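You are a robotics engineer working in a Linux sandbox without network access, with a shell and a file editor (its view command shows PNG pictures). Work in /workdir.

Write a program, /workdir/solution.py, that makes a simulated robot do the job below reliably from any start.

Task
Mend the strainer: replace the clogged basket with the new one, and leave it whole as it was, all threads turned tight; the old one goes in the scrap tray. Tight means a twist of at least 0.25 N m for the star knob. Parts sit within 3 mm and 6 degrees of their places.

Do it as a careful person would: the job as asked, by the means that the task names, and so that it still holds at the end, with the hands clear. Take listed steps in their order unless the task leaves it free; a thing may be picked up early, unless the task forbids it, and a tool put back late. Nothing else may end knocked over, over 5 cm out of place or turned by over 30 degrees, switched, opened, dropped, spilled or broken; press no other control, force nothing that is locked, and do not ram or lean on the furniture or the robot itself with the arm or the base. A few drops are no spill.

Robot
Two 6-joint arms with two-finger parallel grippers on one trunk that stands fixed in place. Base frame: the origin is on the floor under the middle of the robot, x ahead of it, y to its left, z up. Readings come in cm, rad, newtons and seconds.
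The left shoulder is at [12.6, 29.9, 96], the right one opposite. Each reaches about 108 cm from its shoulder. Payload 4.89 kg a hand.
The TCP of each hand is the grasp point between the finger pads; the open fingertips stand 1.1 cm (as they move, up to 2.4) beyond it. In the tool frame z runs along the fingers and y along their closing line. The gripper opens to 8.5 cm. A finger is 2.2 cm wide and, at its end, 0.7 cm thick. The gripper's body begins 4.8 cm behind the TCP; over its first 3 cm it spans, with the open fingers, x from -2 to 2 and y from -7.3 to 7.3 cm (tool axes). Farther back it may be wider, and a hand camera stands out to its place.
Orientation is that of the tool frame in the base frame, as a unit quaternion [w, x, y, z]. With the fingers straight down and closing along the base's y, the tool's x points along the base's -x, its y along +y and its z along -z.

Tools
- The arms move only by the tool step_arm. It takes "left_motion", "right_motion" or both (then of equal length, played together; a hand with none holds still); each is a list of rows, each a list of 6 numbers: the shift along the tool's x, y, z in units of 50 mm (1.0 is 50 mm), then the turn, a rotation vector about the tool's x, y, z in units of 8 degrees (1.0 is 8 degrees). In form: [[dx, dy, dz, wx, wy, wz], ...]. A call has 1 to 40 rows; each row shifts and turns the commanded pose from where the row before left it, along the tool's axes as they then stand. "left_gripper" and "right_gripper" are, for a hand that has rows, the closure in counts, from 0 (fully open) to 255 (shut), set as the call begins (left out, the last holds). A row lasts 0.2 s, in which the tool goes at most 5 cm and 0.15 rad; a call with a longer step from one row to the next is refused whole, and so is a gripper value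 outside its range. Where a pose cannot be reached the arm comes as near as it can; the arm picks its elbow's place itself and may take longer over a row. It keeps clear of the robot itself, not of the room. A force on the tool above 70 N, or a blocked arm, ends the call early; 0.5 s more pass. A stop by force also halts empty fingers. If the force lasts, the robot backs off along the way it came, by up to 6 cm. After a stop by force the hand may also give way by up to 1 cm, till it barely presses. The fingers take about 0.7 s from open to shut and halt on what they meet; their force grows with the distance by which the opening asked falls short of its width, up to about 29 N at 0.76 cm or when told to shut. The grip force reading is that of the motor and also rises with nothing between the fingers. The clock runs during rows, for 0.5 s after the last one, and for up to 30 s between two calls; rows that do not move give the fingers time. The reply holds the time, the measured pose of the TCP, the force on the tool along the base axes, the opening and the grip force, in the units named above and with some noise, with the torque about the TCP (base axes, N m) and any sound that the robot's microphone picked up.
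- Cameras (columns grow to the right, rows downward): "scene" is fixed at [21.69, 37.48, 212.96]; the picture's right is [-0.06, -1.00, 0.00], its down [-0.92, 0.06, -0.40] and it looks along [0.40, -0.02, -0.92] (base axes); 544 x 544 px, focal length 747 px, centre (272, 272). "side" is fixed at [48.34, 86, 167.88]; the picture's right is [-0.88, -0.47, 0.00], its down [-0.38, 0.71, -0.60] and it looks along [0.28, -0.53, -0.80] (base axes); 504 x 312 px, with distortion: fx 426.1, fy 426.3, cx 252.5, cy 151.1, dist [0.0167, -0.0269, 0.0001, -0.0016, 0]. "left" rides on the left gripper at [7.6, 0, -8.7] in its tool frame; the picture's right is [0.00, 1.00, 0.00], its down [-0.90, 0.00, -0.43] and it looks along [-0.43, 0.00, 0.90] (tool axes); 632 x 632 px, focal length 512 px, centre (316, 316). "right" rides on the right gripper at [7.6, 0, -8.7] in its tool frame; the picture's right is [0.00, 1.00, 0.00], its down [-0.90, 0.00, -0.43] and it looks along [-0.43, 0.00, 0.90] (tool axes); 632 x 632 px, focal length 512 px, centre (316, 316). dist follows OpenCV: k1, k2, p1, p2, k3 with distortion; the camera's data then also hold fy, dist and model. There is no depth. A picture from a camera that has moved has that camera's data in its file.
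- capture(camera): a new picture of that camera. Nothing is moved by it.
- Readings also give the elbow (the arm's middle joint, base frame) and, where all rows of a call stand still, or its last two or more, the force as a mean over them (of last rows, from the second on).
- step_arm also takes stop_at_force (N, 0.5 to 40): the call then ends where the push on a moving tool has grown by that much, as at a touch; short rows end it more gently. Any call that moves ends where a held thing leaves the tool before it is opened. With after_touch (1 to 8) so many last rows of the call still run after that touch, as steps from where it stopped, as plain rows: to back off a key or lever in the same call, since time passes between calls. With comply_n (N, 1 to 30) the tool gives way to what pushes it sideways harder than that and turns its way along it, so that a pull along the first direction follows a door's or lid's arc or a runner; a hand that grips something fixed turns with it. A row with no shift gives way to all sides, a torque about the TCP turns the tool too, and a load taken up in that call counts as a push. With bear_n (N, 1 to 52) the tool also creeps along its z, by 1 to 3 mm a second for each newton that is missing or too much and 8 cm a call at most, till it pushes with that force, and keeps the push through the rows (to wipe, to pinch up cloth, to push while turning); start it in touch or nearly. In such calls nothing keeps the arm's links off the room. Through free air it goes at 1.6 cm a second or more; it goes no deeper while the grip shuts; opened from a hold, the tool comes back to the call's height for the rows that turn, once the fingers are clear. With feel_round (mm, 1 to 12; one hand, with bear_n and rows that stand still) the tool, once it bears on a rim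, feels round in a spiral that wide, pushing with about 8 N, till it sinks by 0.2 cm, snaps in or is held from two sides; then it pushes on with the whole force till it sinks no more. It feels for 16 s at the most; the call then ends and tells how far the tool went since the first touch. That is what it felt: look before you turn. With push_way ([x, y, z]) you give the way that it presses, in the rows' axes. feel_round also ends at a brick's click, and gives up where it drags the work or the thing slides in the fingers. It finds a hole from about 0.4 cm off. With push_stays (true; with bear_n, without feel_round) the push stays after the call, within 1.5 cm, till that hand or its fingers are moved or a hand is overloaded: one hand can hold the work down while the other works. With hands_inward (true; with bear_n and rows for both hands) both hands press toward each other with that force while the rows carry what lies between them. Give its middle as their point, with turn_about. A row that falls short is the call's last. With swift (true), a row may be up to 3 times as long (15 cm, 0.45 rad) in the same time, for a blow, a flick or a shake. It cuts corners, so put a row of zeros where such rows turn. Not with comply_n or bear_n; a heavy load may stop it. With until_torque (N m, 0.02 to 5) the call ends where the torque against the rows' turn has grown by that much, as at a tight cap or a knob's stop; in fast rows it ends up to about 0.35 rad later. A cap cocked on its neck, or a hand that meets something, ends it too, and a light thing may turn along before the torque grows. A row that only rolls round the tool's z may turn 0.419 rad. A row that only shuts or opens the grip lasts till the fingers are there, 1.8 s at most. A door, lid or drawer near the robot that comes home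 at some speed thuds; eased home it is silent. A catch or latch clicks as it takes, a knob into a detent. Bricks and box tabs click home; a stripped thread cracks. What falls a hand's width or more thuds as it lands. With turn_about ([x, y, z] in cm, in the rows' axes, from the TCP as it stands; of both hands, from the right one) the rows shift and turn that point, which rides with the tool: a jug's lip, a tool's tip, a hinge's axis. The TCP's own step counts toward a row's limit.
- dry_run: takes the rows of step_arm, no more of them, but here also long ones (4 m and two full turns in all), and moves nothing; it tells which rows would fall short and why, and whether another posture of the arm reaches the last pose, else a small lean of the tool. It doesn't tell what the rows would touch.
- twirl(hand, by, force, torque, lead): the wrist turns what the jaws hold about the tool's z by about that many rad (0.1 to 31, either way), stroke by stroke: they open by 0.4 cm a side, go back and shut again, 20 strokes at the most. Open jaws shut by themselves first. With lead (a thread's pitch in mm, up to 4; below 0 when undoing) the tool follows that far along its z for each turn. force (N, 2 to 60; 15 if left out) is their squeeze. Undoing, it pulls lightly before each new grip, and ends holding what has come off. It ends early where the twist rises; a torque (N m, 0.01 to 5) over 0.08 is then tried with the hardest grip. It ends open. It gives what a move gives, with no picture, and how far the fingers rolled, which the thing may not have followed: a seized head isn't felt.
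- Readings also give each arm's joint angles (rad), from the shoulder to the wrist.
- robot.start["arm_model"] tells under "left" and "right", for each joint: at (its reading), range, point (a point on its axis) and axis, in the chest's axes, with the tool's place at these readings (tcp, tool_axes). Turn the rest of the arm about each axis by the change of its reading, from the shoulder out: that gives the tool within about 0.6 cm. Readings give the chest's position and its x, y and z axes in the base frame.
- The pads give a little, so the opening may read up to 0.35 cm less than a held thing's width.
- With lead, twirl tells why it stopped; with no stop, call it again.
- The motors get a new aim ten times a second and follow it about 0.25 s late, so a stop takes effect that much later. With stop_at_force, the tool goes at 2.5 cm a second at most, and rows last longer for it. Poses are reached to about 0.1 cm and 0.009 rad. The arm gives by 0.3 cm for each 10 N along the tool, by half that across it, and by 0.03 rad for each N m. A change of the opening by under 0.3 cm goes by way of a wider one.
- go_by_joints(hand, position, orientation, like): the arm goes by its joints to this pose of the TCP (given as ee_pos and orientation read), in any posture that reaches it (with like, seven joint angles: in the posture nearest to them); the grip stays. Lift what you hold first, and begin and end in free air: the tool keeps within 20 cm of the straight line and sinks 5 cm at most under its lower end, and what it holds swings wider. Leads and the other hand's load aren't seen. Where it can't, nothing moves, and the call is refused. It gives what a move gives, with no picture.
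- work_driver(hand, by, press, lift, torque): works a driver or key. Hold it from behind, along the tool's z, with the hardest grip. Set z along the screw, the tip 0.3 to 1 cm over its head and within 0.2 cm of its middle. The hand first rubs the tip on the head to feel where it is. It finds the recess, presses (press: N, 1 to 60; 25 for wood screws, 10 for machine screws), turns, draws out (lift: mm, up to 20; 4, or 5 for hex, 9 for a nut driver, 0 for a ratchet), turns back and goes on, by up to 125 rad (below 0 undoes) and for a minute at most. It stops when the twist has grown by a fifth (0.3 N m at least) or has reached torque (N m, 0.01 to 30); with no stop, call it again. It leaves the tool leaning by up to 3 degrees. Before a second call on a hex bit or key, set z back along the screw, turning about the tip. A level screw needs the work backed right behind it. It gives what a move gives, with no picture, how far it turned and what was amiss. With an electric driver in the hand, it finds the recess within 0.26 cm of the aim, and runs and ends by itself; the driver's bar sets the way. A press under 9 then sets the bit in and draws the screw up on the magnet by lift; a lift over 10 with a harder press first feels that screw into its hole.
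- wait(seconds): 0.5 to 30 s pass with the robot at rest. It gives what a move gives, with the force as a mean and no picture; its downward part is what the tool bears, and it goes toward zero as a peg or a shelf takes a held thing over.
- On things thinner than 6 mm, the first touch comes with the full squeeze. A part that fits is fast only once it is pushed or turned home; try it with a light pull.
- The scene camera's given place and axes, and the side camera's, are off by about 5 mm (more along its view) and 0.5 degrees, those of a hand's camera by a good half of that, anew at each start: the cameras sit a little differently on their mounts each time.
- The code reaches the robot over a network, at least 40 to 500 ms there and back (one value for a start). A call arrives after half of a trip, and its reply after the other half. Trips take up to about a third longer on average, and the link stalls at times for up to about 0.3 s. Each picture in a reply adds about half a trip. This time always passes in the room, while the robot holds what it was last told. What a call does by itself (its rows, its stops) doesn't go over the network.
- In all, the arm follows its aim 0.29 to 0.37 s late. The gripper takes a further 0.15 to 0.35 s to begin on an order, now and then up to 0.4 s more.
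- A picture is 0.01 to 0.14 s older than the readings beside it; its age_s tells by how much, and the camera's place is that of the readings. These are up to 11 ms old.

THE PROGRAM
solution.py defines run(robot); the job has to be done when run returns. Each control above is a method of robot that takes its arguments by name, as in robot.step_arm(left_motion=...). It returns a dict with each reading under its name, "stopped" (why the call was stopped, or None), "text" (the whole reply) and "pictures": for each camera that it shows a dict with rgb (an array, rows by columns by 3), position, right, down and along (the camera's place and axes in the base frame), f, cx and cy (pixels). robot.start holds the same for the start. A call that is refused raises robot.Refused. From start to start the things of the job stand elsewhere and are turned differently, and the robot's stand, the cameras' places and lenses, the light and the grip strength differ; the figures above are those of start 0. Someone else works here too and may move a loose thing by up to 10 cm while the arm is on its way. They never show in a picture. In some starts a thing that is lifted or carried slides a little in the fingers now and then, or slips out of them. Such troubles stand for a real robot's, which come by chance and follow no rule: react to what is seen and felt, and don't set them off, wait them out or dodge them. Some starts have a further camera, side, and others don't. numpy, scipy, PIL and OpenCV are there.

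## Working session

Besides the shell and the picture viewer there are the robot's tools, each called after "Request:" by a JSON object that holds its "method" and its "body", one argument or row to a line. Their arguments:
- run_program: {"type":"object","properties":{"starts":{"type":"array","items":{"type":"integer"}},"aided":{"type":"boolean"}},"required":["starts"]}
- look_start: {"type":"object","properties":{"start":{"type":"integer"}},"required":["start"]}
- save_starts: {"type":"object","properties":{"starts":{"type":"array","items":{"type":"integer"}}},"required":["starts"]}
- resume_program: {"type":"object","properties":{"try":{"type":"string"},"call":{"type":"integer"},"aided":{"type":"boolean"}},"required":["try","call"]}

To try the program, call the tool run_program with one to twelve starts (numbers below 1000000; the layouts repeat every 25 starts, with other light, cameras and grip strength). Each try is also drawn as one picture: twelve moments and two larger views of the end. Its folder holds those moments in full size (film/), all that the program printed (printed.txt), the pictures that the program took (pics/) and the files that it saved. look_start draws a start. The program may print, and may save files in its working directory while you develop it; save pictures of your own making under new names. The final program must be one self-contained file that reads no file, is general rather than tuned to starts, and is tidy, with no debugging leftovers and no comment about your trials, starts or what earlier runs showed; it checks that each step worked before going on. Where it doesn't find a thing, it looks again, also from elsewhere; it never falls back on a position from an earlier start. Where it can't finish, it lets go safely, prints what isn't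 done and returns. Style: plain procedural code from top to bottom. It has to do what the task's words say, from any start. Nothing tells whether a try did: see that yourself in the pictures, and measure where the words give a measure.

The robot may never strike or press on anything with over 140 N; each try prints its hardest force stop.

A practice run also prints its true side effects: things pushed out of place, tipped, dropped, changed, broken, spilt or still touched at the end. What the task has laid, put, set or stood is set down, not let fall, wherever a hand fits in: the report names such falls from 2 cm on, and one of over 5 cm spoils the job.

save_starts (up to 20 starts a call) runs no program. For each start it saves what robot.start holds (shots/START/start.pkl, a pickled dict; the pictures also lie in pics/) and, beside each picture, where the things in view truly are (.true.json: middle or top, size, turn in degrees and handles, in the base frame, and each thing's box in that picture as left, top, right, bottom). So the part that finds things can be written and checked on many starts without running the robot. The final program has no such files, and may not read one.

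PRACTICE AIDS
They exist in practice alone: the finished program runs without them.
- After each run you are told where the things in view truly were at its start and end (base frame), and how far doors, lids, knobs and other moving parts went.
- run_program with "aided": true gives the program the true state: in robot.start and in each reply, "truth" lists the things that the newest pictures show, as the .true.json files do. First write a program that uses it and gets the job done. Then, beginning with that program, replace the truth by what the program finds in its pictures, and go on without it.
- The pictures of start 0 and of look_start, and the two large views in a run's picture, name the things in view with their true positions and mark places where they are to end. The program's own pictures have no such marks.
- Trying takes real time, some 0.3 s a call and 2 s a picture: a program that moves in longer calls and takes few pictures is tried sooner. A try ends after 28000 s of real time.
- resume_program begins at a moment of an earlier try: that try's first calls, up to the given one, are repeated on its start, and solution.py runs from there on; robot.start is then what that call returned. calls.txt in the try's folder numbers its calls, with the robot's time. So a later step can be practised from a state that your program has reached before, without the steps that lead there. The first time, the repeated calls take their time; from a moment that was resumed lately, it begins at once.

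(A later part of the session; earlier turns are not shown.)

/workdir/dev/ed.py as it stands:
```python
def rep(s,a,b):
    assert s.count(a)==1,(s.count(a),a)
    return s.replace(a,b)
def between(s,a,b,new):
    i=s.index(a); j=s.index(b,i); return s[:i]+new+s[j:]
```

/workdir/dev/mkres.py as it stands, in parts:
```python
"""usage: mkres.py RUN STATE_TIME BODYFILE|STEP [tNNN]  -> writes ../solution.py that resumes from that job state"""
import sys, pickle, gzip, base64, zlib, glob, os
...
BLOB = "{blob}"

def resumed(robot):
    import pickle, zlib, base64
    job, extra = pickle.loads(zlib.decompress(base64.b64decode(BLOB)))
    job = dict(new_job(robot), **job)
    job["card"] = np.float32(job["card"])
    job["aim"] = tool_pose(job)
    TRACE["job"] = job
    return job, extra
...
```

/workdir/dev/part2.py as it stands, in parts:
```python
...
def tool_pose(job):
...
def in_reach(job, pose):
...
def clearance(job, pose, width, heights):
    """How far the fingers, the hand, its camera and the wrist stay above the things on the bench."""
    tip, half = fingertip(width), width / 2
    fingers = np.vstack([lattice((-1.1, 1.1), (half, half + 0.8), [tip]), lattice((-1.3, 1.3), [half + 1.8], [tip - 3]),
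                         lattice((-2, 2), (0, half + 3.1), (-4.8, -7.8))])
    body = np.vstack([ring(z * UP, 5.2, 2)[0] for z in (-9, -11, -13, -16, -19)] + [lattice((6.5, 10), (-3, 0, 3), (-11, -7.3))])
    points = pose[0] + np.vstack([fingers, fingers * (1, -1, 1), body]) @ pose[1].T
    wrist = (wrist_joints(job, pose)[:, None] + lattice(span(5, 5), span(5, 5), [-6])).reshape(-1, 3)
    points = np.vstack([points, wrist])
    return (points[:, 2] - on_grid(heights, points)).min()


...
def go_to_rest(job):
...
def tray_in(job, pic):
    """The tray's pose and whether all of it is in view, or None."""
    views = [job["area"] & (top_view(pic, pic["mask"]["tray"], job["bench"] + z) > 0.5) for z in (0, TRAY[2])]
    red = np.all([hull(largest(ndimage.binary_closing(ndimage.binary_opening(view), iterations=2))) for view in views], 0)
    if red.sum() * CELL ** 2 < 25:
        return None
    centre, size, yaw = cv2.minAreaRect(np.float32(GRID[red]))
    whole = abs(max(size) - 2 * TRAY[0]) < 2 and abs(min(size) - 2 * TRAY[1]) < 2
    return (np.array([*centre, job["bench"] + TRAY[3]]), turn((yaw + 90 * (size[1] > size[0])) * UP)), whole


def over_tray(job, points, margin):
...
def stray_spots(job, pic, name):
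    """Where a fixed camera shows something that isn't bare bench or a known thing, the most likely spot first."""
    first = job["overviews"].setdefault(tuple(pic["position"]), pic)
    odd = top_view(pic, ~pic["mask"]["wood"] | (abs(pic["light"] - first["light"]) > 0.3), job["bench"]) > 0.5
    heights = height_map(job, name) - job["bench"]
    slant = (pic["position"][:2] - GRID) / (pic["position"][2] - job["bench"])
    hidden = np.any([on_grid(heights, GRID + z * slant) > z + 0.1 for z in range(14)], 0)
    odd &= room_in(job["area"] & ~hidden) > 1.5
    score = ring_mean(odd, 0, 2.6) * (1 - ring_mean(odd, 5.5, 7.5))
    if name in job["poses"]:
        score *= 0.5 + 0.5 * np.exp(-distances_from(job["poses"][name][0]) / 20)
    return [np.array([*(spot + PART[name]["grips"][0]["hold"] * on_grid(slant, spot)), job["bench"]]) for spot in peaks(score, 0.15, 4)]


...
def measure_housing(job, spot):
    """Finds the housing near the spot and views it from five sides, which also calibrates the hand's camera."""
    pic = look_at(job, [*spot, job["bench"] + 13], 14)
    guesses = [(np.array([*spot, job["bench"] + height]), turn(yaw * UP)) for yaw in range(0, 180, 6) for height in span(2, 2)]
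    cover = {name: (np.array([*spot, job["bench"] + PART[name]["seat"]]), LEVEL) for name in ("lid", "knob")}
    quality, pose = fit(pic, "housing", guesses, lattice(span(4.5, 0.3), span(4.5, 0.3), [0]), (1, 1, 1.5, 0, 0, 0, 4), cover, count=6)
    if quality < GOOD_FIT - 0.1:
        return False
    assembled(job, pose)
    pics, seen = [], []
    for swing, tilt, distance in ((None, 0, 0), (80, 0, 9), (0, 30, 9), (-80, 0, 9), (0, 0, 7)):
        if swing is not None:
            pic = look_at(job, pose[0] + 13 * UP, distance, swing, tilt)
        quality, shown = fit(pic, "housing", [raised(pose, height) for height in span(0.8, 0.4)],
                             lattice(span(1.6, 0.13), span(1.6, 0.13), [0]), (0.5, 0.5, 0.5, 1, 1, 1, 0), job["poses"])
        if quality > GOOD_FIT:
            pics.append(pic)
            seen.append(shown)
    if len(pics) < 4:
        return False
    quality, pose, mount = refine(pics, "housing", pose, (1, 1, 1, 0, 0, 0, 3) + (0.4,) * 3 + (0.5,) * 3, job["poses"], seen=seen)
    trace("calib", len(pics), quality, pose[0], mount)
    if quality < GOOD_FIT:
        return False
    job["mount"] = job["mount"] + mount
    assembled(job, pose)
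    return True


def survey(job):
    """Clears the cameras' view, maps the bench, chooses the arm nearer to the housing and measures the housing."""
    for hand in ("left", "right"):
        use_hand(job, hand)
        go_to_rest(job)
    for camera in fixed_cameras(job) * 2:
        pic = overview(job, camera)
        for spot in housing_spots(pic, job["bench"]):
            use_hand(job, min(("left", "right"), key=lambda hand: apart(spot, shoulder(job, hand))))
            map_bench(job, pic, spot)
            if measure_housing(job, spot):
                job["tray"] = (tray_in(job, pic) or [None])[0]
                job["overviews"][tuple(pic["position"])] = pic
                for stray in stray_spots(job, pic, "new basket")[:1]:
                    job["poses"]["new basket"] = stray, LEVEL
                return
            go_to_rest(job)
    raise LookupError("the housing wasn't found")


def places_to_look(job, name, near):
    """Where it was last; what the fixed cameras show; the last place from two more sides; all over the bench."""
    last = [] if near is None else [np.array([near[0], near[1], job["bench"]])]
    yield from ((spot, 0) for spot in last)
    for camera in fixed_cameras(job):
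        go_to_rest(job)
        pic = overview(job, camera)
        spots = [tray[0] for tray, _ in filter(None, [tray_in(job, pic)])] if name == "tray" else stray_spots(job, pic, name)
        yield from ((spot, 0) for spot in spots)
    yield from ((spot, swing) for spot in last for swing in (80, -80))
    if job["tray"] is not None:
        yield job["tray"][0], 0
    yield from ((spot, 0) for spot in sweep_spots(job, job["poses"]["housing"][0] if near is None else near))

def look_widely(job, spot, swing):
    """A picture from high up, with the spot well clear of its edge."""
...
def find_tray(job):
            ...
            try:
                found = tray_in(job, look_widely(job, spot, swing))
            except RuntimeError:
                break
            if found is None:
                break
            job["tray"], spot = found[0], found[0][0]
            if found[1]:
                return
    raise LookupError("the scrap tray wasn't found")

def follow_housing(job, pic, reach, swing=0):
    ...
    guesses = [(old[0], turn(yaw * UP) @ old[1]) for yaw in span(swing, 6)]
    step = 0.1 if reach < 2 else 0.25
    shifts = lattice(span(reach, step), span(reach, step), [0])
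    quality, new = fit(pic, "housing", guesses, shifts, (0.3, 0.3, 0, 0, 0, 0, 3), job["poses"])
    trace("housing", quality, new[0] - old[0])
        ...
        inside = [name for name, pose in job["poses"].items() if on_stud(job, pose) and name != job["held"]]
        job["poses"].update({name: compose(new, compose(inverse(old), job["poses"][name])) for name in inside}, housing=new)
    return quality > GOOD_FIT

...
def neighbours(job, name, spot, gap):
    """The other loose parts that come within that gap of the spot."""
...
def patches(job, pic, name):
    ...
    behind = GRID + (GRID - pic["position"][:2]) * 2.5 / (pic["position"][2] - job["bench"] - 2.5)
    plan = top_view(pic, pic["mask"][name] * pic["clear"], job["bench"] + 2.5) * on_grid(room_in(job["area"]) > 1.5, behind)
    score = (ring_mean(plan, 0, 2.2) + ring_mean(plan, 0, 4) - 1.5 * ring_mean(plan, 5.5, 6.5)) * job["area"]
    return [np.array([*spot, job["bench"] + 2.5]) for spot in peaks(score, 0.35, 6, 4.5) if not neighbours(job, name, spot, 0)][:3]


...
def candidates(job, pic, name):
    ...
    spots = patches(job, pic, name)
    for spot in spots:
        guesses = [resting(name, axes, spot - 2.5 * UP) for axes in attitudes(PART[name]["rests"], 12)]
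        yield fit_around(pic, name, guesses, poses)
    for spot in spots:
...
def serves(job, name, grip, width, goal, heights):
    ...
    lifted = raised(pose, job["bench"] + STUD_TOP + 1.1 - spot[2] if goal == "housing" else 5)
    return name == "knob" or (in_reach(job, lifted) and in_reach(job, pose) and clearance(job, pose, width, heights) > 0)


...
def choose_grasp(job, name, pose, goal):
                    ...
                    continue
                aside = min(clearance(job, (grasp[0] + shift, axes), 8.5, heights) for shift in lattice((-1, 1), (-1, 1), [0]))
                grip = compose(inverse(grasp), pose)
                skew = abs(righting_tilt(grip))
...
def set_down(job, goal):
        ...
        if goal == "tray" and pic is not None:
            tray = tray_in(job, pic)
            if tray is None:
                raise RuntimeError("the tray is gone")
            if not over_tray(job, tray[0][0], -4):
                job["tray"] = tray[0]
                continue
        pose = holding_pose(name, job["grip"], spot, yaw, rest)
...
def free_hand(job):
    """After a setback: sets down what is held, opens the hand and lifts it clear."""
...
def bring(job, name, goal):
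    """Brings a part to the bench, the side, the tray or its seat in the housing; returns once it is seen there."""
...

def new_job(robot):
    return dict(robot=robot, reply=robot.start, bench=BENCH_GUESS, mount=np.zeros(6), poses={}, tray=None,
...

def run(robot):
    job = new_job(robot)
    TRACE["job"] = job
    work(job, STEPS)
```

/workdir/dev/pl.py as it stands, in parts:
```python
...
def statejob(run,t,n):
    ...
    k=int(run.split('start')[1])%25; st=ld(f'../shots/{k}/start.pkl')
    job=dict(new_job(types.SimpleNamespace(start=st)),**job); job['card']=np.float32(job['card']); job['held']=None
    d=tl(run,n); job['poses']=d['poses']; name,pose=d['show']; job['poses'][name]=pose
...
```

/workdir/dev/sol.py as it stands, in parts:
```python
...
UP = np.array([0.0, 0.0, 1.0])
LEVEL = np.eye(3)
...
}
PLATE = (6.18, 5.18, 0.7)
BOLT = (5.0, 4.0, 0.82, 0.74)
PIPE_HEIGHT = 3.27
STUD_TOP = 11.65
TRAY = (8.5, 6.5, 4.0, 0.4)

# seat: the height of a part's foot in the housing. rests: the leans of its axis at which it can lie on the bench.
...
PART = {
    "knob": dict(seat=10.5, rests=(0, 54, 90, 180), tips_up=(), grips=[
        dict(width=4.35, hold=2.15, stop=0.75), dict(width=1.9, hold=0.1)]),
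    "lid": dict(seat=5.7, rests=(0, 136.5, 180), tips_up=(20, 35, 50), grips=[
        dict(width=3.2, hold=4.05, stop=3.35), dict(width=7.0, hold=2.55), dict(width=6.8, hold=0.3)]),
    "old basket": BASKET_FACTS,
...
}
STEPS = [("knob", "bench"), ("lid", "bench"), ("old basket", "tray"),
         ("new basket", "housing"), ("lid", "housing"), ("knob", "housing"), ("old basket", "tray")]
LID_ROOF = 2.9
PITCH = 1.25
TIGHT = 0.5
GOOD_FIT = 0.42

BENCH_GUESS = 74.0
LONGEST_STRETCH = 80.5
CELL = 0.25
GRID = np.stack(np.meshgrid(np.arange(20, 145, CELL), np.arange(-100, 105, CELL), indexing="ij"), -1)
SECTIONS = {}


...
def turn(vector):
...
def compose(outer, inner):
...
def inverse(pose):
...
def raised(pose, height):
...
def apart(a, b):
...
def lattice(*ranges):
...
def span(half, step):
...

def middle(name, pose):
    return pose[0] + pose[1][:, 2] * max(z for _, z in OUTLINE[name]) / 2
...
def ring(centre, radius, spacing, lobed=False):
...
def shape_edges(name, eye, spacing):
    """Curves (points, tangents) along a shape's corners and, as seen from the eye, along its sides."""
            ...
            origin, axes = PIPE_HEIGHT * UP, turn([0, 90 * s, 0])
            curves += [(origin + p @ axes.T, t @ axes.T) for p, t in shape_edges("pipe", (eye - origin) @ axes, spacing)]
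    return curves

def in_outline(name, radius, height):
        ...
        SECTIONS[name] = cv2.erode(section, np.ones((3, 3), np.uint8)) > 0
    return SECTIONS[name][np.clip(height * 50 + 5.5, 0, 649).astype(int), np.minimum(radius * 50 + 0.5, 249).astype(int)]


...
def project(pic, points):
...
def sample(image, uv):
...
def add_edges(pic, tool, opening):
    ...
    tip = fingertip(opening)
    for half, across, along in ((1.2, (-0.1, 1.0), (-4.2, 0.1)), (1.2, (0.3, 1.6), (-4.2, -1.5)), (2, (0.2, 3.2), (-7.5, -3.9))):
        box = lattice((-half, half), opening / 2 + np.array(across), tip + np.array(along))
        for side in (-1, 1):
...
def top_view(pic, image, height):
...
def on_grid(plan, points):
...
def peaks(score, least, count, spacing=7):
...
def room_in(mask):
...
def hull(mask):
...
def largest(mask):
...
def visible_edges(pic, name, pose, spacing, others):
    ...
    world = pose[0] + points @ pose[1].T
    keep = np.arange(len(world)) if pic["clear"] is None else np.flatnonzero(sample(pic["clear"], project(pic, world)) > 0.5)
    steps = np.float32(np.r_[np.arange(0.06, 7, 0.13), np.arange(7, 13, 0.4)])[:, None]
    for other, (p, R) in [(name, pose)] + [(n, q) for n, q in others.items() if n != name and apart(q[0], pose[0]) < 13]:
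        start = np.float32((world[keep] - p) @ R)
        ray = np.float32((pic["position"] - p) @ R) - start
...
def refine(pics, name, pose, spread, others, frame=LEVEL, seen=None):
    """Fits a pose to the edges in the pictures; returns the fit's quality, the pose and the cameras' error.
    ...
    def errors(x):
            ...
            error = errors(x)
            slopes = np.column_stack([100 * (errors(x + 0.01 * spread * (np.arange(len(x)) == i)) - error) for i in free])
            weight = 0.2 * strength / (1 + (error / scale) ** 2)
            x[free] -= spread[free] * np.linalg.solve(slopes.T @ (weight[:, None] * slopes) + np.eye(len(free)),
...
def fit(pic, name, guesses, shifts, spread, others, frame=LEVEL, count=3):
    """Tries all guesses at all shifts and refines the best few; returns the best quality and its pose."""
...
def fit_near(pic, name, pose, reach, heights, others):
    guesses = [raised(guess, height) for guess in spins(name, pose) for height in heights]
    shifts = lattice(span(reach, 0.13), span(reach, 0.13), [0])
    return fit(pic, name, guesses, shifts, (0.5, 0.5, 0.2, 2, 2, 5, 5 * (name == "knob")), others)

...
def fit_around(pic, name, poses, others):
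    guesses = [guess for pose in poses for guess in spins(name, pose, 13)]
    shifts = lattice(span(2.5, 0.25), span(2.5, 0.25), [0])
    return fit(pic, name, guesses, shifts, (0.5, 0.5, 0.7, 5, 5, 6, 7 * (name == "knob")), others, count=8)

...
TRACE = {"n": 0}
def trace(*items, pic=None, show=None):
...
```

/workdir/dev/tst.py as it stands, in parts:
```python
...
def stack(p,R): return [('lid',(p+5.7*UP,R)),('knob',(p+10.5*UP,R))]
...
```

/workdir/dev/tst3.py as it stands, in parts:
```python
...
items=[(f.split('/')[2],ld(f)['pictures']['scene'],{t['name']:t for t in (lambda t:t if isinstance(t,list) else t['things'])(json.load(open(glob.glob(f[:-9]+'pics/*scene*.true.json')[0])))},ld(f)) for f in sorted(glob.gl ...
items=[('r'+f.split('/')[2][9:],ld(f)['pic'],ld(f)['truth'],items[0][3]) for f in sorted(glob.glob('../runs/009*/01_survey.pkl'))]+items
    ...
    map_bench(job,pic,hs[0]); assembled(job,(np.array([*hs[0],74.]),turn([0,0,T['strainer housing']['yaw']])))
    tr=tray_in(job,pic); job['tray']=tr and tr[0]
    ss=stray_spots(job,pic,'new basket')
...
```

```bash
cd /workdir/dev; cp part1.py part1_v2.py; cp part2.py part2_v2.py; python - <<'E'
from ed import *
s=open('part1.py').read()
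s=rep(s,'''            curves += [(origin + p @ axes.T, t @ axes.T) for p, t in shape_edges("pipe", (eye - origin) @ axes, spacing)]
''','''            pipe = shape_edges("pipe", (eye - origin) @ axes, spacing)
            curves += [(origin + points @ axes.T, tangents @ axes.T) for points, tangents in pipe]
''')
s=rep(s,'''    return SECTIONS[name][np.clip(height * 50 + 5.5, 0, 649).astype(int), np.minimum(radius * 50 + 0.5, 249).astype(int)]
''','''    row, column = np.clip(height * 50 + 5.5, 0, 649), np.minimum(radius * 50 + 0.5, 249)
    return SECTIONS[name][row.astype(int), column.astype(int)]
''')
s=rep(s,'''    for half, across, along in ((1.2, (-0.1, 1.0), (-4.2, 0.1)), (1.2, (0.3, 1.6), (-4.2, -1.5)), (2, (0.2, 3.2), (-7.5, -3.9))):
''','''    pad, finger, knuckle = (1.2, (-0.1, 1), (-4.2, 0.1)), (1.2, (0.3, 1.6), (-4.2, -1.5)), (2, (0.2, 3.2), (-7.5, -3.9))
    for half, across, along in (pad, finger, knuckle):
''')
s=rep(s,'''    keep = np.arange(len(world)) if pic["clear"] is None else np.flatnonzero(sample(pic["clear"], project(pic, world)) > 0.5)
''','''    keep = np.arange(len(world))
    if pic["clear"] is not None:
        keep = keep[sample(pic["clear"], project(pic, world)) > 0.5]
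''')
s=rep(s,'''    for other, (p, R) in [(name, pose)] + [(n, q) for n, q in others.items() if n != name and apart(q[0], pose[0]) < 13]:
''','''    near = [(other, there) for other, there in others.items() if other != name and apart(there[0], pose[0]) < 13]
    for other, (p, R) in [(name, pose)] + near:
''')
s=rep(s,'''            slopes = np.column_stack([100 * (errors(x + 0.01 * spread * (np.arange(len(x)) == i)) - error) for i in free])
''','''            slopes = np.column_stack([100 * (errors(x + nudge) - error) for nudge in np.diag(0.01 * spread)[free]])
''')
s=rep(s,'''STEPS = [("knob", "bench"), ("lid", "bench"), ("old basket", "tray"),
         ("new basket", "housing"), ("lid", "housing"), ("knob", "housing"), ("old basket", "tray")]
LID_ROOF = 2.9
PITCH = 1.25
TIGHT = 0.5
GOOD_FIT = 0.42

BENCH_GUESS = 74.0
LONGEST_STRETCH = 80.5
CELL = 0.25
GRID = np.stack(np.meshgrid(np.arange(20, 145, CELL), np.arange(-100, 105, CELL), indexing="ij"), -1)
SECTIONS = {}
''','''STEPS = [("knob", "bench"), ("lid", "bench"), ("old basket", "tray"),
         ("new basket", "housing"), ("lid", "housing"), ("knob", "housing")]

PITCH = 1.25            # of the stud's thread, in mm
TIGHT = 0.5             # the twist that the knob gets, in N m; twice the least that counts as tight
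GOOD_FIT = 0.42         # the least share of a part's edges that a picture has to show
BENCH_GUESS = 74.0      # where the search for the bench's height begins
LONGEST_STRETCH = 80.5  # from the shoulder to the forearm's end
CELL = 0.25             # of the grid on which the bench is mapped
GRID = np.stack(np.meshgrid(np.arange(20, 145, CELL), np.arange(-100, 105, CELL), indexing="ij"), -1)
SECTIONS = {}           # the outlines as filled masks, made when first needed
''')
s=rep(s,'''PLATE = (6.18, 5.18, 0.7)
BOLT = (5.0, 4.0, 0.82, 0.74)
PIPE_HEIGHT = 3.27
STUD_TOP = 11.65
TRAY = (8.5, 6.5, 4.0, 0.4)
''','''PLATE = (6.18, 5.18, 0.7)       # the housing's foot: half length, half width, height
BOLT = (5.0, 4.0, 0.82, 0.74)   # a bolt hole in that plate: x, y, height, radius
TRAY = (8.5, 6.5, 4.0, 0.4)     # half length, half width, height of the rim, height of the floor
PIPE_HEIGHT = 3.27
STUD_TOP = 11.65
LID_ROOF = 2.9
''')
open('part1.py','w').write(s)

s=open('part2.py').read()
s=rep(s,'''    body = np.vstack([ring(z * UP, 5.2, 2)[0] for z in (-9, -11, -13, -16, -19)] + [lattice((6.5, 10), (-3, 0, 3), (-11, -7.3))])
    points = pose[0] + np.vstack([fingers, fingers * (1, -1, 1), body]) @ pose[1].T
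''','''    body = np.vstack([ring(z * UP, 5.2, 2)[0] for z in (-9, -11, -13, -16, -19)])
    camera = lattice((6.5, 10), (-3, 0, 3), (-11, -7.3))
    points = pose[0] + np.vstack([fingers, fingers * (1, -1, 1), body, camera]) @ pose[1].T
''')
s=rep(s,'''    red = np.all([hull(largest(ndimage.binary_closing(ndimage.binary_opening(view), iterations=2))) for view in views], 0)
''','''    views = [ndimage.binary_closing(ndimage.binary_opening(view), iterations=2) for view in views]
    red = np.all([hull(largest(view)) for view in views], 0)
''')
s=rep(s,'''    return [np.array([*(spot + PART[name]["grips"][0]["hold"] * on_grid(slant, spot)), job["bench"]]) for spot in peaks(score, 0.15, 4)]
''','''    height = PART[name]["grips"][0]["hold"]
    return [np.array([*(spot + height * on_grid(slant, spot)), job["bench"]]) for spot in peaks(score, 0.15, 4)]
''')
s=rep(s,'''    guesses = [(np.array([*spot, job["bench"] + height]), turn(yaw * UP)) for yaw in range(0, 180, 6) for height in span(2, 2)]
    cover = {name: (np.array([*spot, job["bench"] + PART[name]["seat"]]), LEVEL) for name in ("lid", "knob")}
    quality, pose = fit(pic, "housing", guesses, lattice(span(4.5, 0.3), span(4.5, 0.3), [0]), (1, 1, 1.5, 0, 0, 0, 4), cover, count=6)
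''','''    foot = np.array([*spot, job["bench"]])
    guesses = [(foot + height * UP, turn(yaw * UP)) for yaw in range(0, 180, 6) for height in span(2, 2)]
    cover = {name: (foot + PART[name]["seat"] * UP, LEVEL) for name in ("lid", "knob")}
    quality, pose = fit(pic, "housing", guesses, level_shifts(4.5, 0.3), (1, 1, 1.5, 0, 0, 0, 4), cover, count=6)
''')
s=rep(s,'''        quality, shown = fit(pic, "housing", [raised(pose, height) for height in span(0.8, 0.4)],
                             lattice(span(1.6, 0.13), span(1.6, 0.13), [0]), (0.5, 0.5, 0.5, 1, 1, 1, 0), job["poses"])
''','''        guesses = [raised(pose, height) for height in span(0.8, 0.4)]
        quality, shown = fit(pic, "housing", guesses, level_shifts(1.6, 0.13), (0.5, 0.5, 0.5, 1, 1, 1, 0), job["poses"])
''')
s=rep(s,'''(0.5, 0.5, 0.5, 1, 1, 1, 0), job["poses"])''','''(0.5,) * 3 + (1, 1, 1, 0), job["poses"])''')
s=rep(s,'''    quality, pose, mount = refine(pics, "housing", pose, (1, 1, 1, 0, 0, 0, 3) + (0.4,) * 3 + (0.5,) * 3, job["poses"], seen=seen)
''','''    spread = (1, 1, 1, 0, 0, 0, 3) + (0.4,) * 3 + (0.5,) * 3
    quality, pose, mount = refine(pics, "housing", pose, spread, job["poses"], seen=seen)
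''')
s=rep(s,'''        spots = [tray[0] for tray, _ in filter(None, [tray_in(job, pic)])] if name == "tray" else stray_spots(job, pic, name)
        yield from ((spot, 0) for spot in spots)
''','''        if name != "tray":
            yield from ((spot, 0) for spot in stray_spots(job, pic, name))
            continue
        tray, _ = tray_in(job, pic)
        if tray is not None:
            yield tray[0], 0
''')
s=rep(s,'''    """The tray's pose and whether all of it is in view, or None."""''','''    """The tray's pose, or None, and whether all of it is in view."""''')
s=rep(s,'''    if red.sum() * CELL ** 2 < 25:
        return None
''','''    if red.sum() * CELL ** 2 < 25:
        return None, False
''')
s=rep(s,'''job["tray"] = (tray_in(job, pic) or [None])[0]''','''job["tray"], _ = tray_in(job, pic)''')
s=rep(s,'''                found = tray_in(job, look_widely(job, spot, swing))
            except RuntimeError:
                break
            if found is None:
                break
            job["tray"], spot = found[0], found[0][0]
            if found[1]:
                return
''','''                tray, whole = tray_in(job, look_widely(job, spot, swing))
            except RuntimeError:
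                break
            if tray is None:
                break
            job["tray"], spot = tray, tray[0]
            if whole:
                return
''')
s=rep(s,'''            tray = tray_in(job, pic)
            if tray is None:
                raise RuntimeError("the tray is gone")
            if not over_tray(job, tray[0][0], -4):
                job["tray"] = tray[0]
''','''            tray, _ = tray_in(job, pic)
            if tray is None:
                raise RuntimeError("the tray is gone")
            if not over_tray(job, tray[0], -4):
                job["tray"] = tray
''')
s=rep(s,'''    step = 0.1 if reach < 2 else 0.25
    shifts = lattice(span(reach, step), span(reach, step), [0])
''','''    shifts = level_shifts(reach, 0.1 if reach < 2 else 0.25)
''')
s=rep(s,'''        job["poses"].update({name: compose(new, compose(inverse(old), job["poses"][name])) for name in inside}, housing=new)
''','''        for name in inside:
            job["poses"][name] = compose(new, compose(inverse(old), job["poses"][name]))
        job["poses"]["housing"] = new
''')
s=rep(s,'''    plan = top_view(pic, pic["mask"][name] * pic["clear"], job["bench"] + 2.5) * on_grid(room_in(job["area"]) > 1.5, behind)
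''','''    plan = top_view(pic, pic["mask"][name] * pic["clear"], job["bench"] + 2.5)
    plan *= on_grid(room_in(job["area"]) > 1.5, behind)
''')
s=rep(s,'''    return [np.array([*spot, job["bench"] + 2.5]) for spot in peaks(score, 0.35, 6, 4.5) if not neighbours(job, name, spot, 0)][:3]
''','''    spots = [spot for spot in peaks(score, 0.35, 6, 4.5) if not neighbours(job, name, spot, 0)]
    return [np.array([*spot, job["bench"] + 2.5]) for spot in spots[:3]]
''')
s=rep(s,'''    return name == "knob" or (in_reach(job, lifted) and in_reach(job, pose) and clearance(job, pose, width, heights) > 0)
''','''    reached = in_reach(job, lifted) and in_reach(job, pose)
    return name == "knob" or (reached and clearance(job, pose, width, heights) > 0)
''')
s=rep(s,'''                aside = min(clearance(job, (grasp[0] + shift, axes), 8.5, heights) for shift in lattice((-1, 1), (-1, 1), [0]))
''','''                corners = grasp[0] + lattice((-1, 1), (-1, 1), [0])
                aside = min(clearance(job, (corner, axes), 8.5, heights) for corner in corners)
''')
s=rep(s,'''        for spot in spots:
            for swing in (0, 30, -30, 60, -60, 90, -90, 130, -130) if abs(rest) < 54 else (90, -90, 60, -60, 30, -30, 0):
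''','''        swings = (0, 30, -30, 60, -60, 90, -90, 130, -130) if abs(rest) < 54 else (90, -90, 60, -60, 30, -30, 0)
        for spot in spots:
            for swing in swings:
''')
i=s.index('def new_job(robot):')
s=s[:i]+'''def run(robot):
    job = dict(robot=robot, reply=robot.start, bench=BENCH_GUESS, mount=np.zeros(6), poses={}, tray=None,
               held=None, tight=False, dropped=False, taken=[], tried=[], overviews={})
    steps = list(STEPS)
    job, steps = trace_start(job, steps)
    try:
        survey(job)
        while steps:
            trace("==", *steps[0])
            bring(job, *steps[0])
            steps.pop(0)
        bring(job, "old basket", "tray")
        print("The strainer is mended, and the old basket is still in the tray.")
    except Exception as trouble:
        undone = ", ".join(f"{name} to the {goal}" for name, goal in steps) or "the last check of the tray"
        print(f"Stopped: {trouble}. Not done: {undone}.")
    try:
        if job["held"]:
            free_hand(job)
        go_to_rest(job)
    except (RuntimeError, robot.Refused) as trouble:
        print(f"The arm hasn't reached its rest: {trouble}.")
'''
open('part2.py','w').write(s)

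s=open('part1.py').read()
s=rep(s,'''def middle(name, pose):''','''def level_shifts(reach, step):
    return lattice(span(reach, step), span(reach, step), [0])


def middle(name, pose):''')
s=rep(s,'''    shifts = lattice(span(reach, 0.13), span(reach, 0.13), [0])
    return fit(pic, name, guesses, shifts, (0.5,''','''    return fit(pic, name, guesses, level_shifts(reach, 0.13), (0.5,''')
s=rep(s,'''    shifts = lattice(span(2.5, 0.25), span(2.5, 0.25), [0])
    return fit(pic, name, guesses, shifts, (0.5, 0.5, 0.7, 5, 5, 6, 7 * (name == "knob")), others, count=8)''','''    spread = (0.5, 0.5, 0.7, 5, 5, 6, 7 * (name == "knob"))
    return fit(pic, name, guesses, level_shifts(2.5, 0.25), spread, others, count=8)''')
open('part1.py','w').write(s)

s=open('trace.py').read()
s+='''

def trace_start(job, steps):
    TRACE["job"] = job
    return job, steps
'''
open('trace.py','w').write(s)

s=open('mkres.py').read()
s=s[:s.index('def resumed(robot):')]+'''def trace_start(job, steps):
    import pickle, zlib, base64
    state, extra = pickle.loads(zlib.decompress(base64.b64decode(BLOB)))
    job.update(state, held=None)
    job["card"] = np.float32(job["card"])
    job["aim"] = tool_pose(job)
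    TRACE["job"] = job
    return job, steps[{int(body)}:]


def survey(job):
    free_hand(job)
\'\'\'
open("../solution.py", "w").write(src)
'''
open('mkres.py','w').write(s)
s=open('pl.py').read()
s=rep(s,'job=dict(new_job(types.SimpleNamespace(start=st)),**job)','job=dict(dict(robot=types.SimpleNamespace(start=st),reply=st,tried=[],overviews={}),**job)')
open('pl.py','w').write(s)
s=open('tst3.py').read()
s=rep(s,"tr=tray_in(job,pic); job['tray']=tr and tr[0]","tr=tray_in(job,pic); job['tray']=tr[0]")
open('tst3.py','w').write(s)
E
cat > final.py <<'E'
import ast,re
s=open('part1.py').read()+open('part2.py').read()
s=''.join(l for l in s.splitlines(True) if not re.match(r'\s*(trace\(|job, steps = trace_start)',l))
assert 'trace' not in s.lower()
t=ast.parse(s)
names={n.name for n in t.body if isinstance(n,ast.FunctionDef)}|{x.id for n in t.body if isinstance(n,ast.Assign) for x in n.targets}
used={n.id for n in ast.walk(t) if isinstance(n,ast.Name) and isinstance(n.ctx,ast.Load)}
print('unused',names-used,'lines',s.count('\n'),'long',[i+1 for i,l in enumerate(s.splitlines()) if len(l)>120])
import builtins
stored={n.id for n in ast.walk(t) if isinstance(n,ast.Name) and isinstance(n.ctx,ast.Store)}|{a.arg for n in ast.walk(t) if isinstance(n,ast.arguments) for a in n.args+[x for x in (n.vararg,n.kwarg) if x]}|{n.name for n in ast.walk(t) if isinstance(n,(ast.FunctionDef,ast.ExceptHandler))}
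print('undefined',used-stored-set(dir(builtins))-{'np','cv2','ndimage','Rotation'})
open('clean.py','w').write(s)
E
python final.py; cat part1.py part2.py trace.py > sol.py; sed -n '/^def run/,$p' clean.py | head -3
```

```text
unused {'run'} lines 1337 long []
undefined set()
def run(robot):
    job = dict(robot=robot, reply=robot.start, bench=BENCH_GUESS, mount=np.zeros(6), poses={}, tray=None,
               held=None, tight=False, dropped=False, taken=[], tried=[], overviews={})
```

```bash
cd /workdir/dev; python - <<'E'
from ed import *
s=open('part2.py').read()
s=rep(s,'''        if job["held"]:
            free_hand(job)
        go_to_rest(job)''','''        if steps or job["held"]:
            free_hand(job)
        go_to_rest(job)''')
open('part2.py','w').write(s)
E
python final.py; cat part1.py part2.py trace.py > sol.py; cp sol.py ../solution.py; timeout 500 python tst3.py > /tmp/tst3.out; grep -c "FAIL" /tmp/tst3.out; grep -c "^   " /tmp/tst3.out; grep -c VIA /tmp/tst3.out; grep -v "^   " /tmp/tst3.out | tail -4
```

```text
unused {'run'} lines 1337 long []
undefined set()
0
25
2
1741 3 H 0.5 T 0.5 True B ['0.4', '53.1', '70.7', '59.9'] 12
1842 3 H 1.3 T 1.1 True B ['1.8', '74.6'] 12
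1943 3 H 0.8 T 0.5 True B ['1.0'] 12
2044 3 H 1.8 T 1.4 True B ['1.6', '66.3', '60.9', '72.7'] 12
```

```bash
cd /workdir/dev; cmp sol.py ../solution.py && echo same; ls ../runs | tail -3
```

```text
same
026_start4120
026_start4123
027_start4109
```

Request:
{"method": "run_program", "body": {
  "starts": [6000,6001,6002,6004,6006,6009,6012,6015,6018,6020,6021,6024]
}}

```text
start 6000: the program ran to its end; ended at 687 s after 161 calls; force stops 0; side effects: none; picture: runs/028_start6000/film.png
truly, at the start (base frame, cm): strainer housing middle [75.2, 34.2, 79.8], turned -122.0 degrees; basket middle [74.8, 9.6, 77.4], turned -27.0 degrees; strainer lid middle [75.2, 34.2, 82.1], turned -122.0 degrees; star knob middle [75.2, 34.2, 86.0], turned -122.0 degrees; scrap top [84.8, 58.3, 74.4], turned -111.0 degrees; scrap tray middle [84.8, 58.3, 76.0], turned -111.0 degrees
truly, at the end (base frame, cm): strainer housing middle [75.2, 34.2, 79.8], turned -122.0 degrees; basket middle [75.2, 34.2, 78.7], turned 1.0 degrees; strainer lid middle [75.2, 34.2, 82.1], turned -121.0 degrees; star knob middle [75.2, 34.2, 86.0], turned -157.0 degrees; clogged basket middle [84.8, 58.2, 77.8], turned -105.0 degrees; scrap top [84.8, 58.3, 74.4], turned -111.0 degrees
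The new basket: it has moved; trying again.
The strainer is mended, and the old basket is still in the tray.

start 6001: the program ran to its end; ended at 655 s after 150 calls; force stops 0; side effects: none; picture: runs/028_start6001/film.png
truly, at the start (base frame, cm): strainer housing middle [80.2, 33.0, 79.8], turned -166.0 degrees; basket middle [80.1, 11.7, 77.4], turned -55.0 degrees; strainer lid middle [80.2, 33.0, 82.1], turned -166.0 degrees; star knob middle [80.2, 33.0, 86.0], turned -166.0 degrees; scrap top [80.4, 57.0, 74.4], turned -92.0 degrees
truly, at the end (base frame, cm): strainer housing middle [80.2, 33.0, 79.8], turned -166.0 degrees; basket middle [80.3, 32.9, 78.7], turned -39.0 degrees; strainer lid middle [80.3, 32.9, 82.1], turned -166.0 degrees; star knob middle [80.2, 33.0, 86.0], turned 167.0 degrees; clogged basket middle [80.6, 57.0, 77.8], turned -149.0 degrees; scrap top [80.4, 57.0, 74.4], turned -92.0 degrees
The strainer is mended, and the old basket is still in the tray.

start 6002: the program ran to its end; ended at 715 s after 160 calls; force stops 0; side effects: none; picture: runs/028_start6002/film.png
truly, at the start (base frame, cm): strainer housing middle [84.5, 28.4, 79.8], turned -38.0 degrees; basket middle [90.9, -0.7, 77.4], turned -161.0 degrees; strainer lid middle [84.5, 28.4, 82.1], turned -38.0 degrees; star knob middle [84.5, 28.4, 86.0], turned -38.0 degrees; scrap top [87.5, 52.3, 74.4], turned -71.0 degrees
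truly, at the end (base frame, cm): strainer housing middle [84.5, 28.4, 79.8], turned -38.0 degrees; basket middle [84.6, 28.3, 78.7], turned -143.0 degrees; strainer lid middle [84.6, 28.4, 82.1], turned -38.0 degrees; star knob middle [84.5, 28.4, 86.0], turned -75.0 degrees; clogged basket middle [87.6, 52.2, 77.8], turned -21.0 degrees; scrap top [87.5, 52.3, 74.4], turned -71.0 degrees
The strainer is mended, and the old basket is still in the tray.

start 6004: the program ran to its end; ended at 655 s after 149 calls; force stops 0; side effects: none; picture: runs/028_start6004/film.png
truly, at the start (base frame, cm): strainer housing middle [80.5, 21.0, 79.8], turned -125.0 degrees; basket middle [86.3, -7.0, 77.4], turned 164.0 degrees; strainer lid middle [80.5, 21.0, 82.1], turned -125.0 degrees; star knob middle [80.5, 21.0, 86.0], turned -125.0 degrees; scrap top [96.7, 50.1, 74.4], turned -59.0 degrees
truly, at the end (base frame, cm): strainer housing middle [80.5, 21.0, 79.8], turned -125.0 degrees; basket middle [80.6, 21.0, 78.7], turned -178.0 degrees; strainer lid middle [80.5, 21.0, 82.1], turned -125.0 degrees; star knob middle [80.5, 21.0, 86.0], turned -169.0 degrees; clogged basket middle [96.7, 50.3, 77.8], turned -106.0 degrees; scrap top [96.7, 50.1, 74.4], turned -59.0 degrees
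The strainer is mended, and the old basket is still in the tray.

start 6006: the program ran to its end; ended at 718 s after 154 calls; force stops 0; side effects: none; picture: runs/028_start6006/film.png
truly, at the start (base frame, cm): strainer housing middle [89.7, 31.7, 79.8], turned -39.0 degrees; basket middle [82.9, -3.9, 77.4], turned -130.0 degrees; strainer lid middle [89.7, 31.7, 82.1], turned -39.0 degrees; star knob middle [89.7, 31.7, 86.0], turned -39.0 degrees; scrap top [91.2, 52.4, 74.4], turned -78.0 degrees
truly, at the end (base frame, cm): strainer housing middle [89.7, 31.7, 79.8], turned -39.0 degrees; basket middle [89.7, 31.8, 78.7], turned -106.0 degrees; strainer lid middle [89.7, 31.8, 82.1], turned -39.0 degrees; star knob middle [89.7, 31.7, 86.0], turned -99.0 degrees; clogged basket middle [91.5, 52.6, 77.8], turned -25.0 degrees; scrap top [91.2, 52.4, 74.4], turned -78.0 degrees
The strainer is mended, and the old basket is still in the tray.

start 6009: the program ran to its end; ended at 705 s after 156 calls; force stops 0; side effects: none; picture: runs/028_start6009/film.png
truly, at the start (base frame, cm): strainer housing middle [80.1, -31.0, 79.8], turned -157.0 degrees; basket middle [63.4, -36.1, 77.4], turned -106.0 degrees; strainer lid middle [80.1, -31.0, 82.1], turned -157.0 degrees; star knob middle [80.1, -31.0, 86.0], turned -157.0 degrees; scrap top [94.3, -14.4, 74.4], turned -169.0 degrees; leaflet middle [91.2, -57.5, 87.3], turned -121.0 degrees
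truly, at the end (base frame, cm): strainer housing middle [80.1, -31.0, 79.8], turned -157.0 degrees; basket middle [80.1, -31.0, 78.7], turned -99.0 degrees; strainer lid middle [80.2, -31.1, 82.1], turned -156.0 degrees; star knob middle [80.1, -31.0, 86.0], turned 167.0 degrees; clogged basket middle [94.3, -14.4, 77.8], turned -145.0 degrees; scrap top [94.3, -14.4, 74.4], turned -169.0 degrees
The strainer is mended, and the old basket is still in the tray.

start 6012: the program ran to its end; ended at 726 s after 267 calls; force stops 0; side effects: none; picture: runs/028_start6012/film.png
truly, at the start (base frame, cm): strainer housing middle [84.8, -22.1, 79.8], turned -129.0 degrees; basket middle [69.1, -27.9, 77.4], turned 59.0 degrees; strainer lid middle [84.8, -22.1, 82.1], turned -129.0 degrees; star knob middle [84.8, -22.1, 86.0], turned -129.0 degrees; scrap top [98.3, -4.9, 74.4], turned -114.0 degrees; leaflet middle [96.3, -51.5, 87.3], turned -145.0 degrees
truly, at the end (base frame, cm): strainer housing middle [84.8, -22.1, 79.8], turned -129.0 degrees; basket middle [84.8, -22.1, 78.7], turned 63.0 degrees; strainer lid middle [84.9, -22.1, 82.1], turned -126.0 degrees; star knob middle [81.2, -48.1, 75.6], turned -88.0 degrees; clogged basket middle [98.4, -5.0, 77.8], turned -120.0 degrees; scrap top [98.3, -4.9, 74.4], turned -114.0 degrees
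The knob: it slipped out of the fingers; trying again.
The knob: the hand can't get round it; trying again.
The knob: the hand can't get round it; trying again.
The knob: the hand can't get round it; trying again.
The knob: the hand can't get round it; trying again.
The knob: the hand can't get round it; trying again.
The knob: the hand can't get round it; trying again.
The knob: the hand can't get round it; trying again.
The knob: the hand can't get round it; trying again.
The knob: the hand can't get round it; trying again.
The knob: the hand can't get round it; trying again.
The knob: the hand can't get round it; trying again.
The knob: the hand can't get round it; trying again.
The knob: the hand can't get round it; trying again.
Stopped: the knob couldn't be brought to the housing. Not done: knob to the housing.

start 6015: the program ran to its end; ended at 691 s after 177 calls; force stops 0; side effects: none; picture: runs/028_start6015/film.png
truly, at the start (base frame, cm): strainer housing middle [78.4, 25.2, 79.8], turned -79.0 degrees; basket middle [97.5, -1.9, 77.4], turned 4.0 degrees; strainer lid middle [78.4, 25.2, 82.1], turned -79.0 degrees; star knob middle [78.4, 25.2, 86.0], turned -79.0 degrees; scrap top [80.2, 50.4, 74.4], turned -81.0 degrees
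truly, at the end (base frame, cm): strainer housing middle [78.4, 25.2, 79.8], turned -79.0 degrees; basket middle [78.4, 25.3, 78.7], turned 20.0 degrees; strainer lid middle [78.3, 25.2, 82.1], turned -80.0 degrees; star knob middle [78.4, 25.2, 86.0], turned -111.0 degrees; clogged basket middle [80.4, 50.4, 77.8], turned -60.0 degrees; scrap top [80.2, 50.4, 74.4], turned -81.0 degrees
The strainer is mended, and the old basket is still in the tray.

start 6018: the program ran to its end; ended at 670 s after 153 calls; force stops 0; side effects: none; picture: runs/028_start6018/film.png
truly, at the start (base frame, cm): strainer housing middle [92.5, 29.1, 79.8], turned -117.0 degrees; basket middle [85.4, 7.6, 77.4], turned -28.0 degrees; strainer lid middle [92.5, 29.1, 82.1], turned -117.0 degrees; star knob middle [92.5, 29.1, 86.0], turned -117.0 degrees; scrap top [80.7, 52.0, 74.4], turned -95.0 degrees; scrap tray middle [80.7, 52.0, 76.0], turned -95.0 degrees
truly, at the end (base frame, cm): strainer housing middle [92.5, 29.1, 79.8], turned -117.0 degrees; basket middle [92.5, 29.2, 78.7], turned -13.0 degrees; strainer lid middle [92.5, 29.0, 82.1], turned -118.0 degrees; star knob middle [92.5, 29.1, 86.0], turned -146.0 degrees; clogged basket middle [80.8, 52.1, 77.8], turned -100.0 degrees; scrap top [80.7, 52.0, 74.4], turned -95.0 degrees
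The strainer is mended, and the old basket is still in the tray.

start 6020: the program ran to its end; ended at 713 s after 157 calls; force stops 0; side effects: none; picture: runs/028_start6020/film.png
truly, at the start (base frame, cm): strainer housing middle [89.7, 23.8, 79.8], turned -139.0 degrees; basket middle [90.1, -3.8, 77.4], turned 27.0 degrees; strainer lid middle [89.7, 23.8, 82.1], turned -139.0 degrees; star knob middle [89.7, 23.8, 86.0], turned -139.0 degrees; scrap top [86.8, 54.5, 74.4], turned -62.0 degrees
truly, at the end (base frame, cm): strainer housing middle [89.7, 23.8, 79.8], turned -139.0 degrees; basket middle [89.8, 23.8, 78.7], turned 44.0 degrees; strainer lid middle [89.7, 23.8, 82.1], turned -139.0 degrees; star knob middle [89.7, 23.8, 86.0], turned -172.0 degrees; clogged basket middle [87.1, 54.5, 77.8], turned -118.0 degrees; scrap top [86.8, 54.5, 74.4], turned -62.0 degrees
The strainer is mended, and the old basket is still in the tray.

start 6021: the program ran to its end; ended at 729 s after 157 calls; force stops 0; side effects: none; picture: runs/028_start6021/film.png
truly, at the start (base frame, cm): strainer housing middle [87.0, 32.4, 79.8], turned -83.0 degrees; basket middle [80.5, -0.2, 77.4], turned 67.0 degrees; strainer lid middle [87.0, 32.4, 82.1], turned -83.0 degrees; star knob middle [87.0, 32.4, 86.0], turned -83.0 degrees; scrap top [76.4, 55.7, 74.4], turned -77.0 degrees; scrap tray middle [76.4, 55.7, 76.0], turned -77.0 degrees
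truly, at the end (base frame, cm): strainer housing middle [87.0, 32.4, 79.8], turned -83.0 degrees; basket middle [87.0, 32.5, 78.7], turned 91.0 degrees; strainer lid middle [87.0, 32.3, 82.1], turned -87.0 degrees; star knob middle [87.0, 32.4, 86.0], turned -121.0 degrees; clogged basket middle [76.4, 55.8, 77.8], turned -64.0 degrees; scrap top [76.4, 55.7, 74.4], turned -77.0 degrees
The strainer is mended, and the old basket is still in the tray.

start 6024: the program ran to its end; ended at 715 s after 177 calls; force stops 0; side effects: none; picture: runs/028_start6024/film.png
truly, at the start (base frame, cm): strainer housing middle [85.8, 13.8, 79.8], turned -82.0 degrees; basket middle [95.9, -8.4, 77.4], turned -128.0 degrees; strainer lid middle [85.8, 13.8, 82.1], turned -82.0 degrees; star knob middle [85.8, 13.8, 86.0], turned -82.0 degrees; scrap top [75.7, 40.3, 74.4], turned -86.0 degrees; scrap tray middle [75.7, 40.3, 76.0], turned -86.0 degrees
truly, at the end (base frame, cm): strainer housing middle [85.7, 13.8, 79.8], turned -82.0 degrees; basket middle [85.8, 13.8, 78.7], turned -116.0 degrees; strainer lid middle [85.8, 13.7, 82.1], turned -82.0 degrees; star knob middle [85.7, 13.8, 86.0], turned -138.0 degrees; clogged basket middle [76.0, 40.3, 77.8], turned -63.0 degrees; scrap top [75.7, 40.3, 74.4], turned -86.0 degrees
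The strainer is mended, and the old basket is still in the tray.
```

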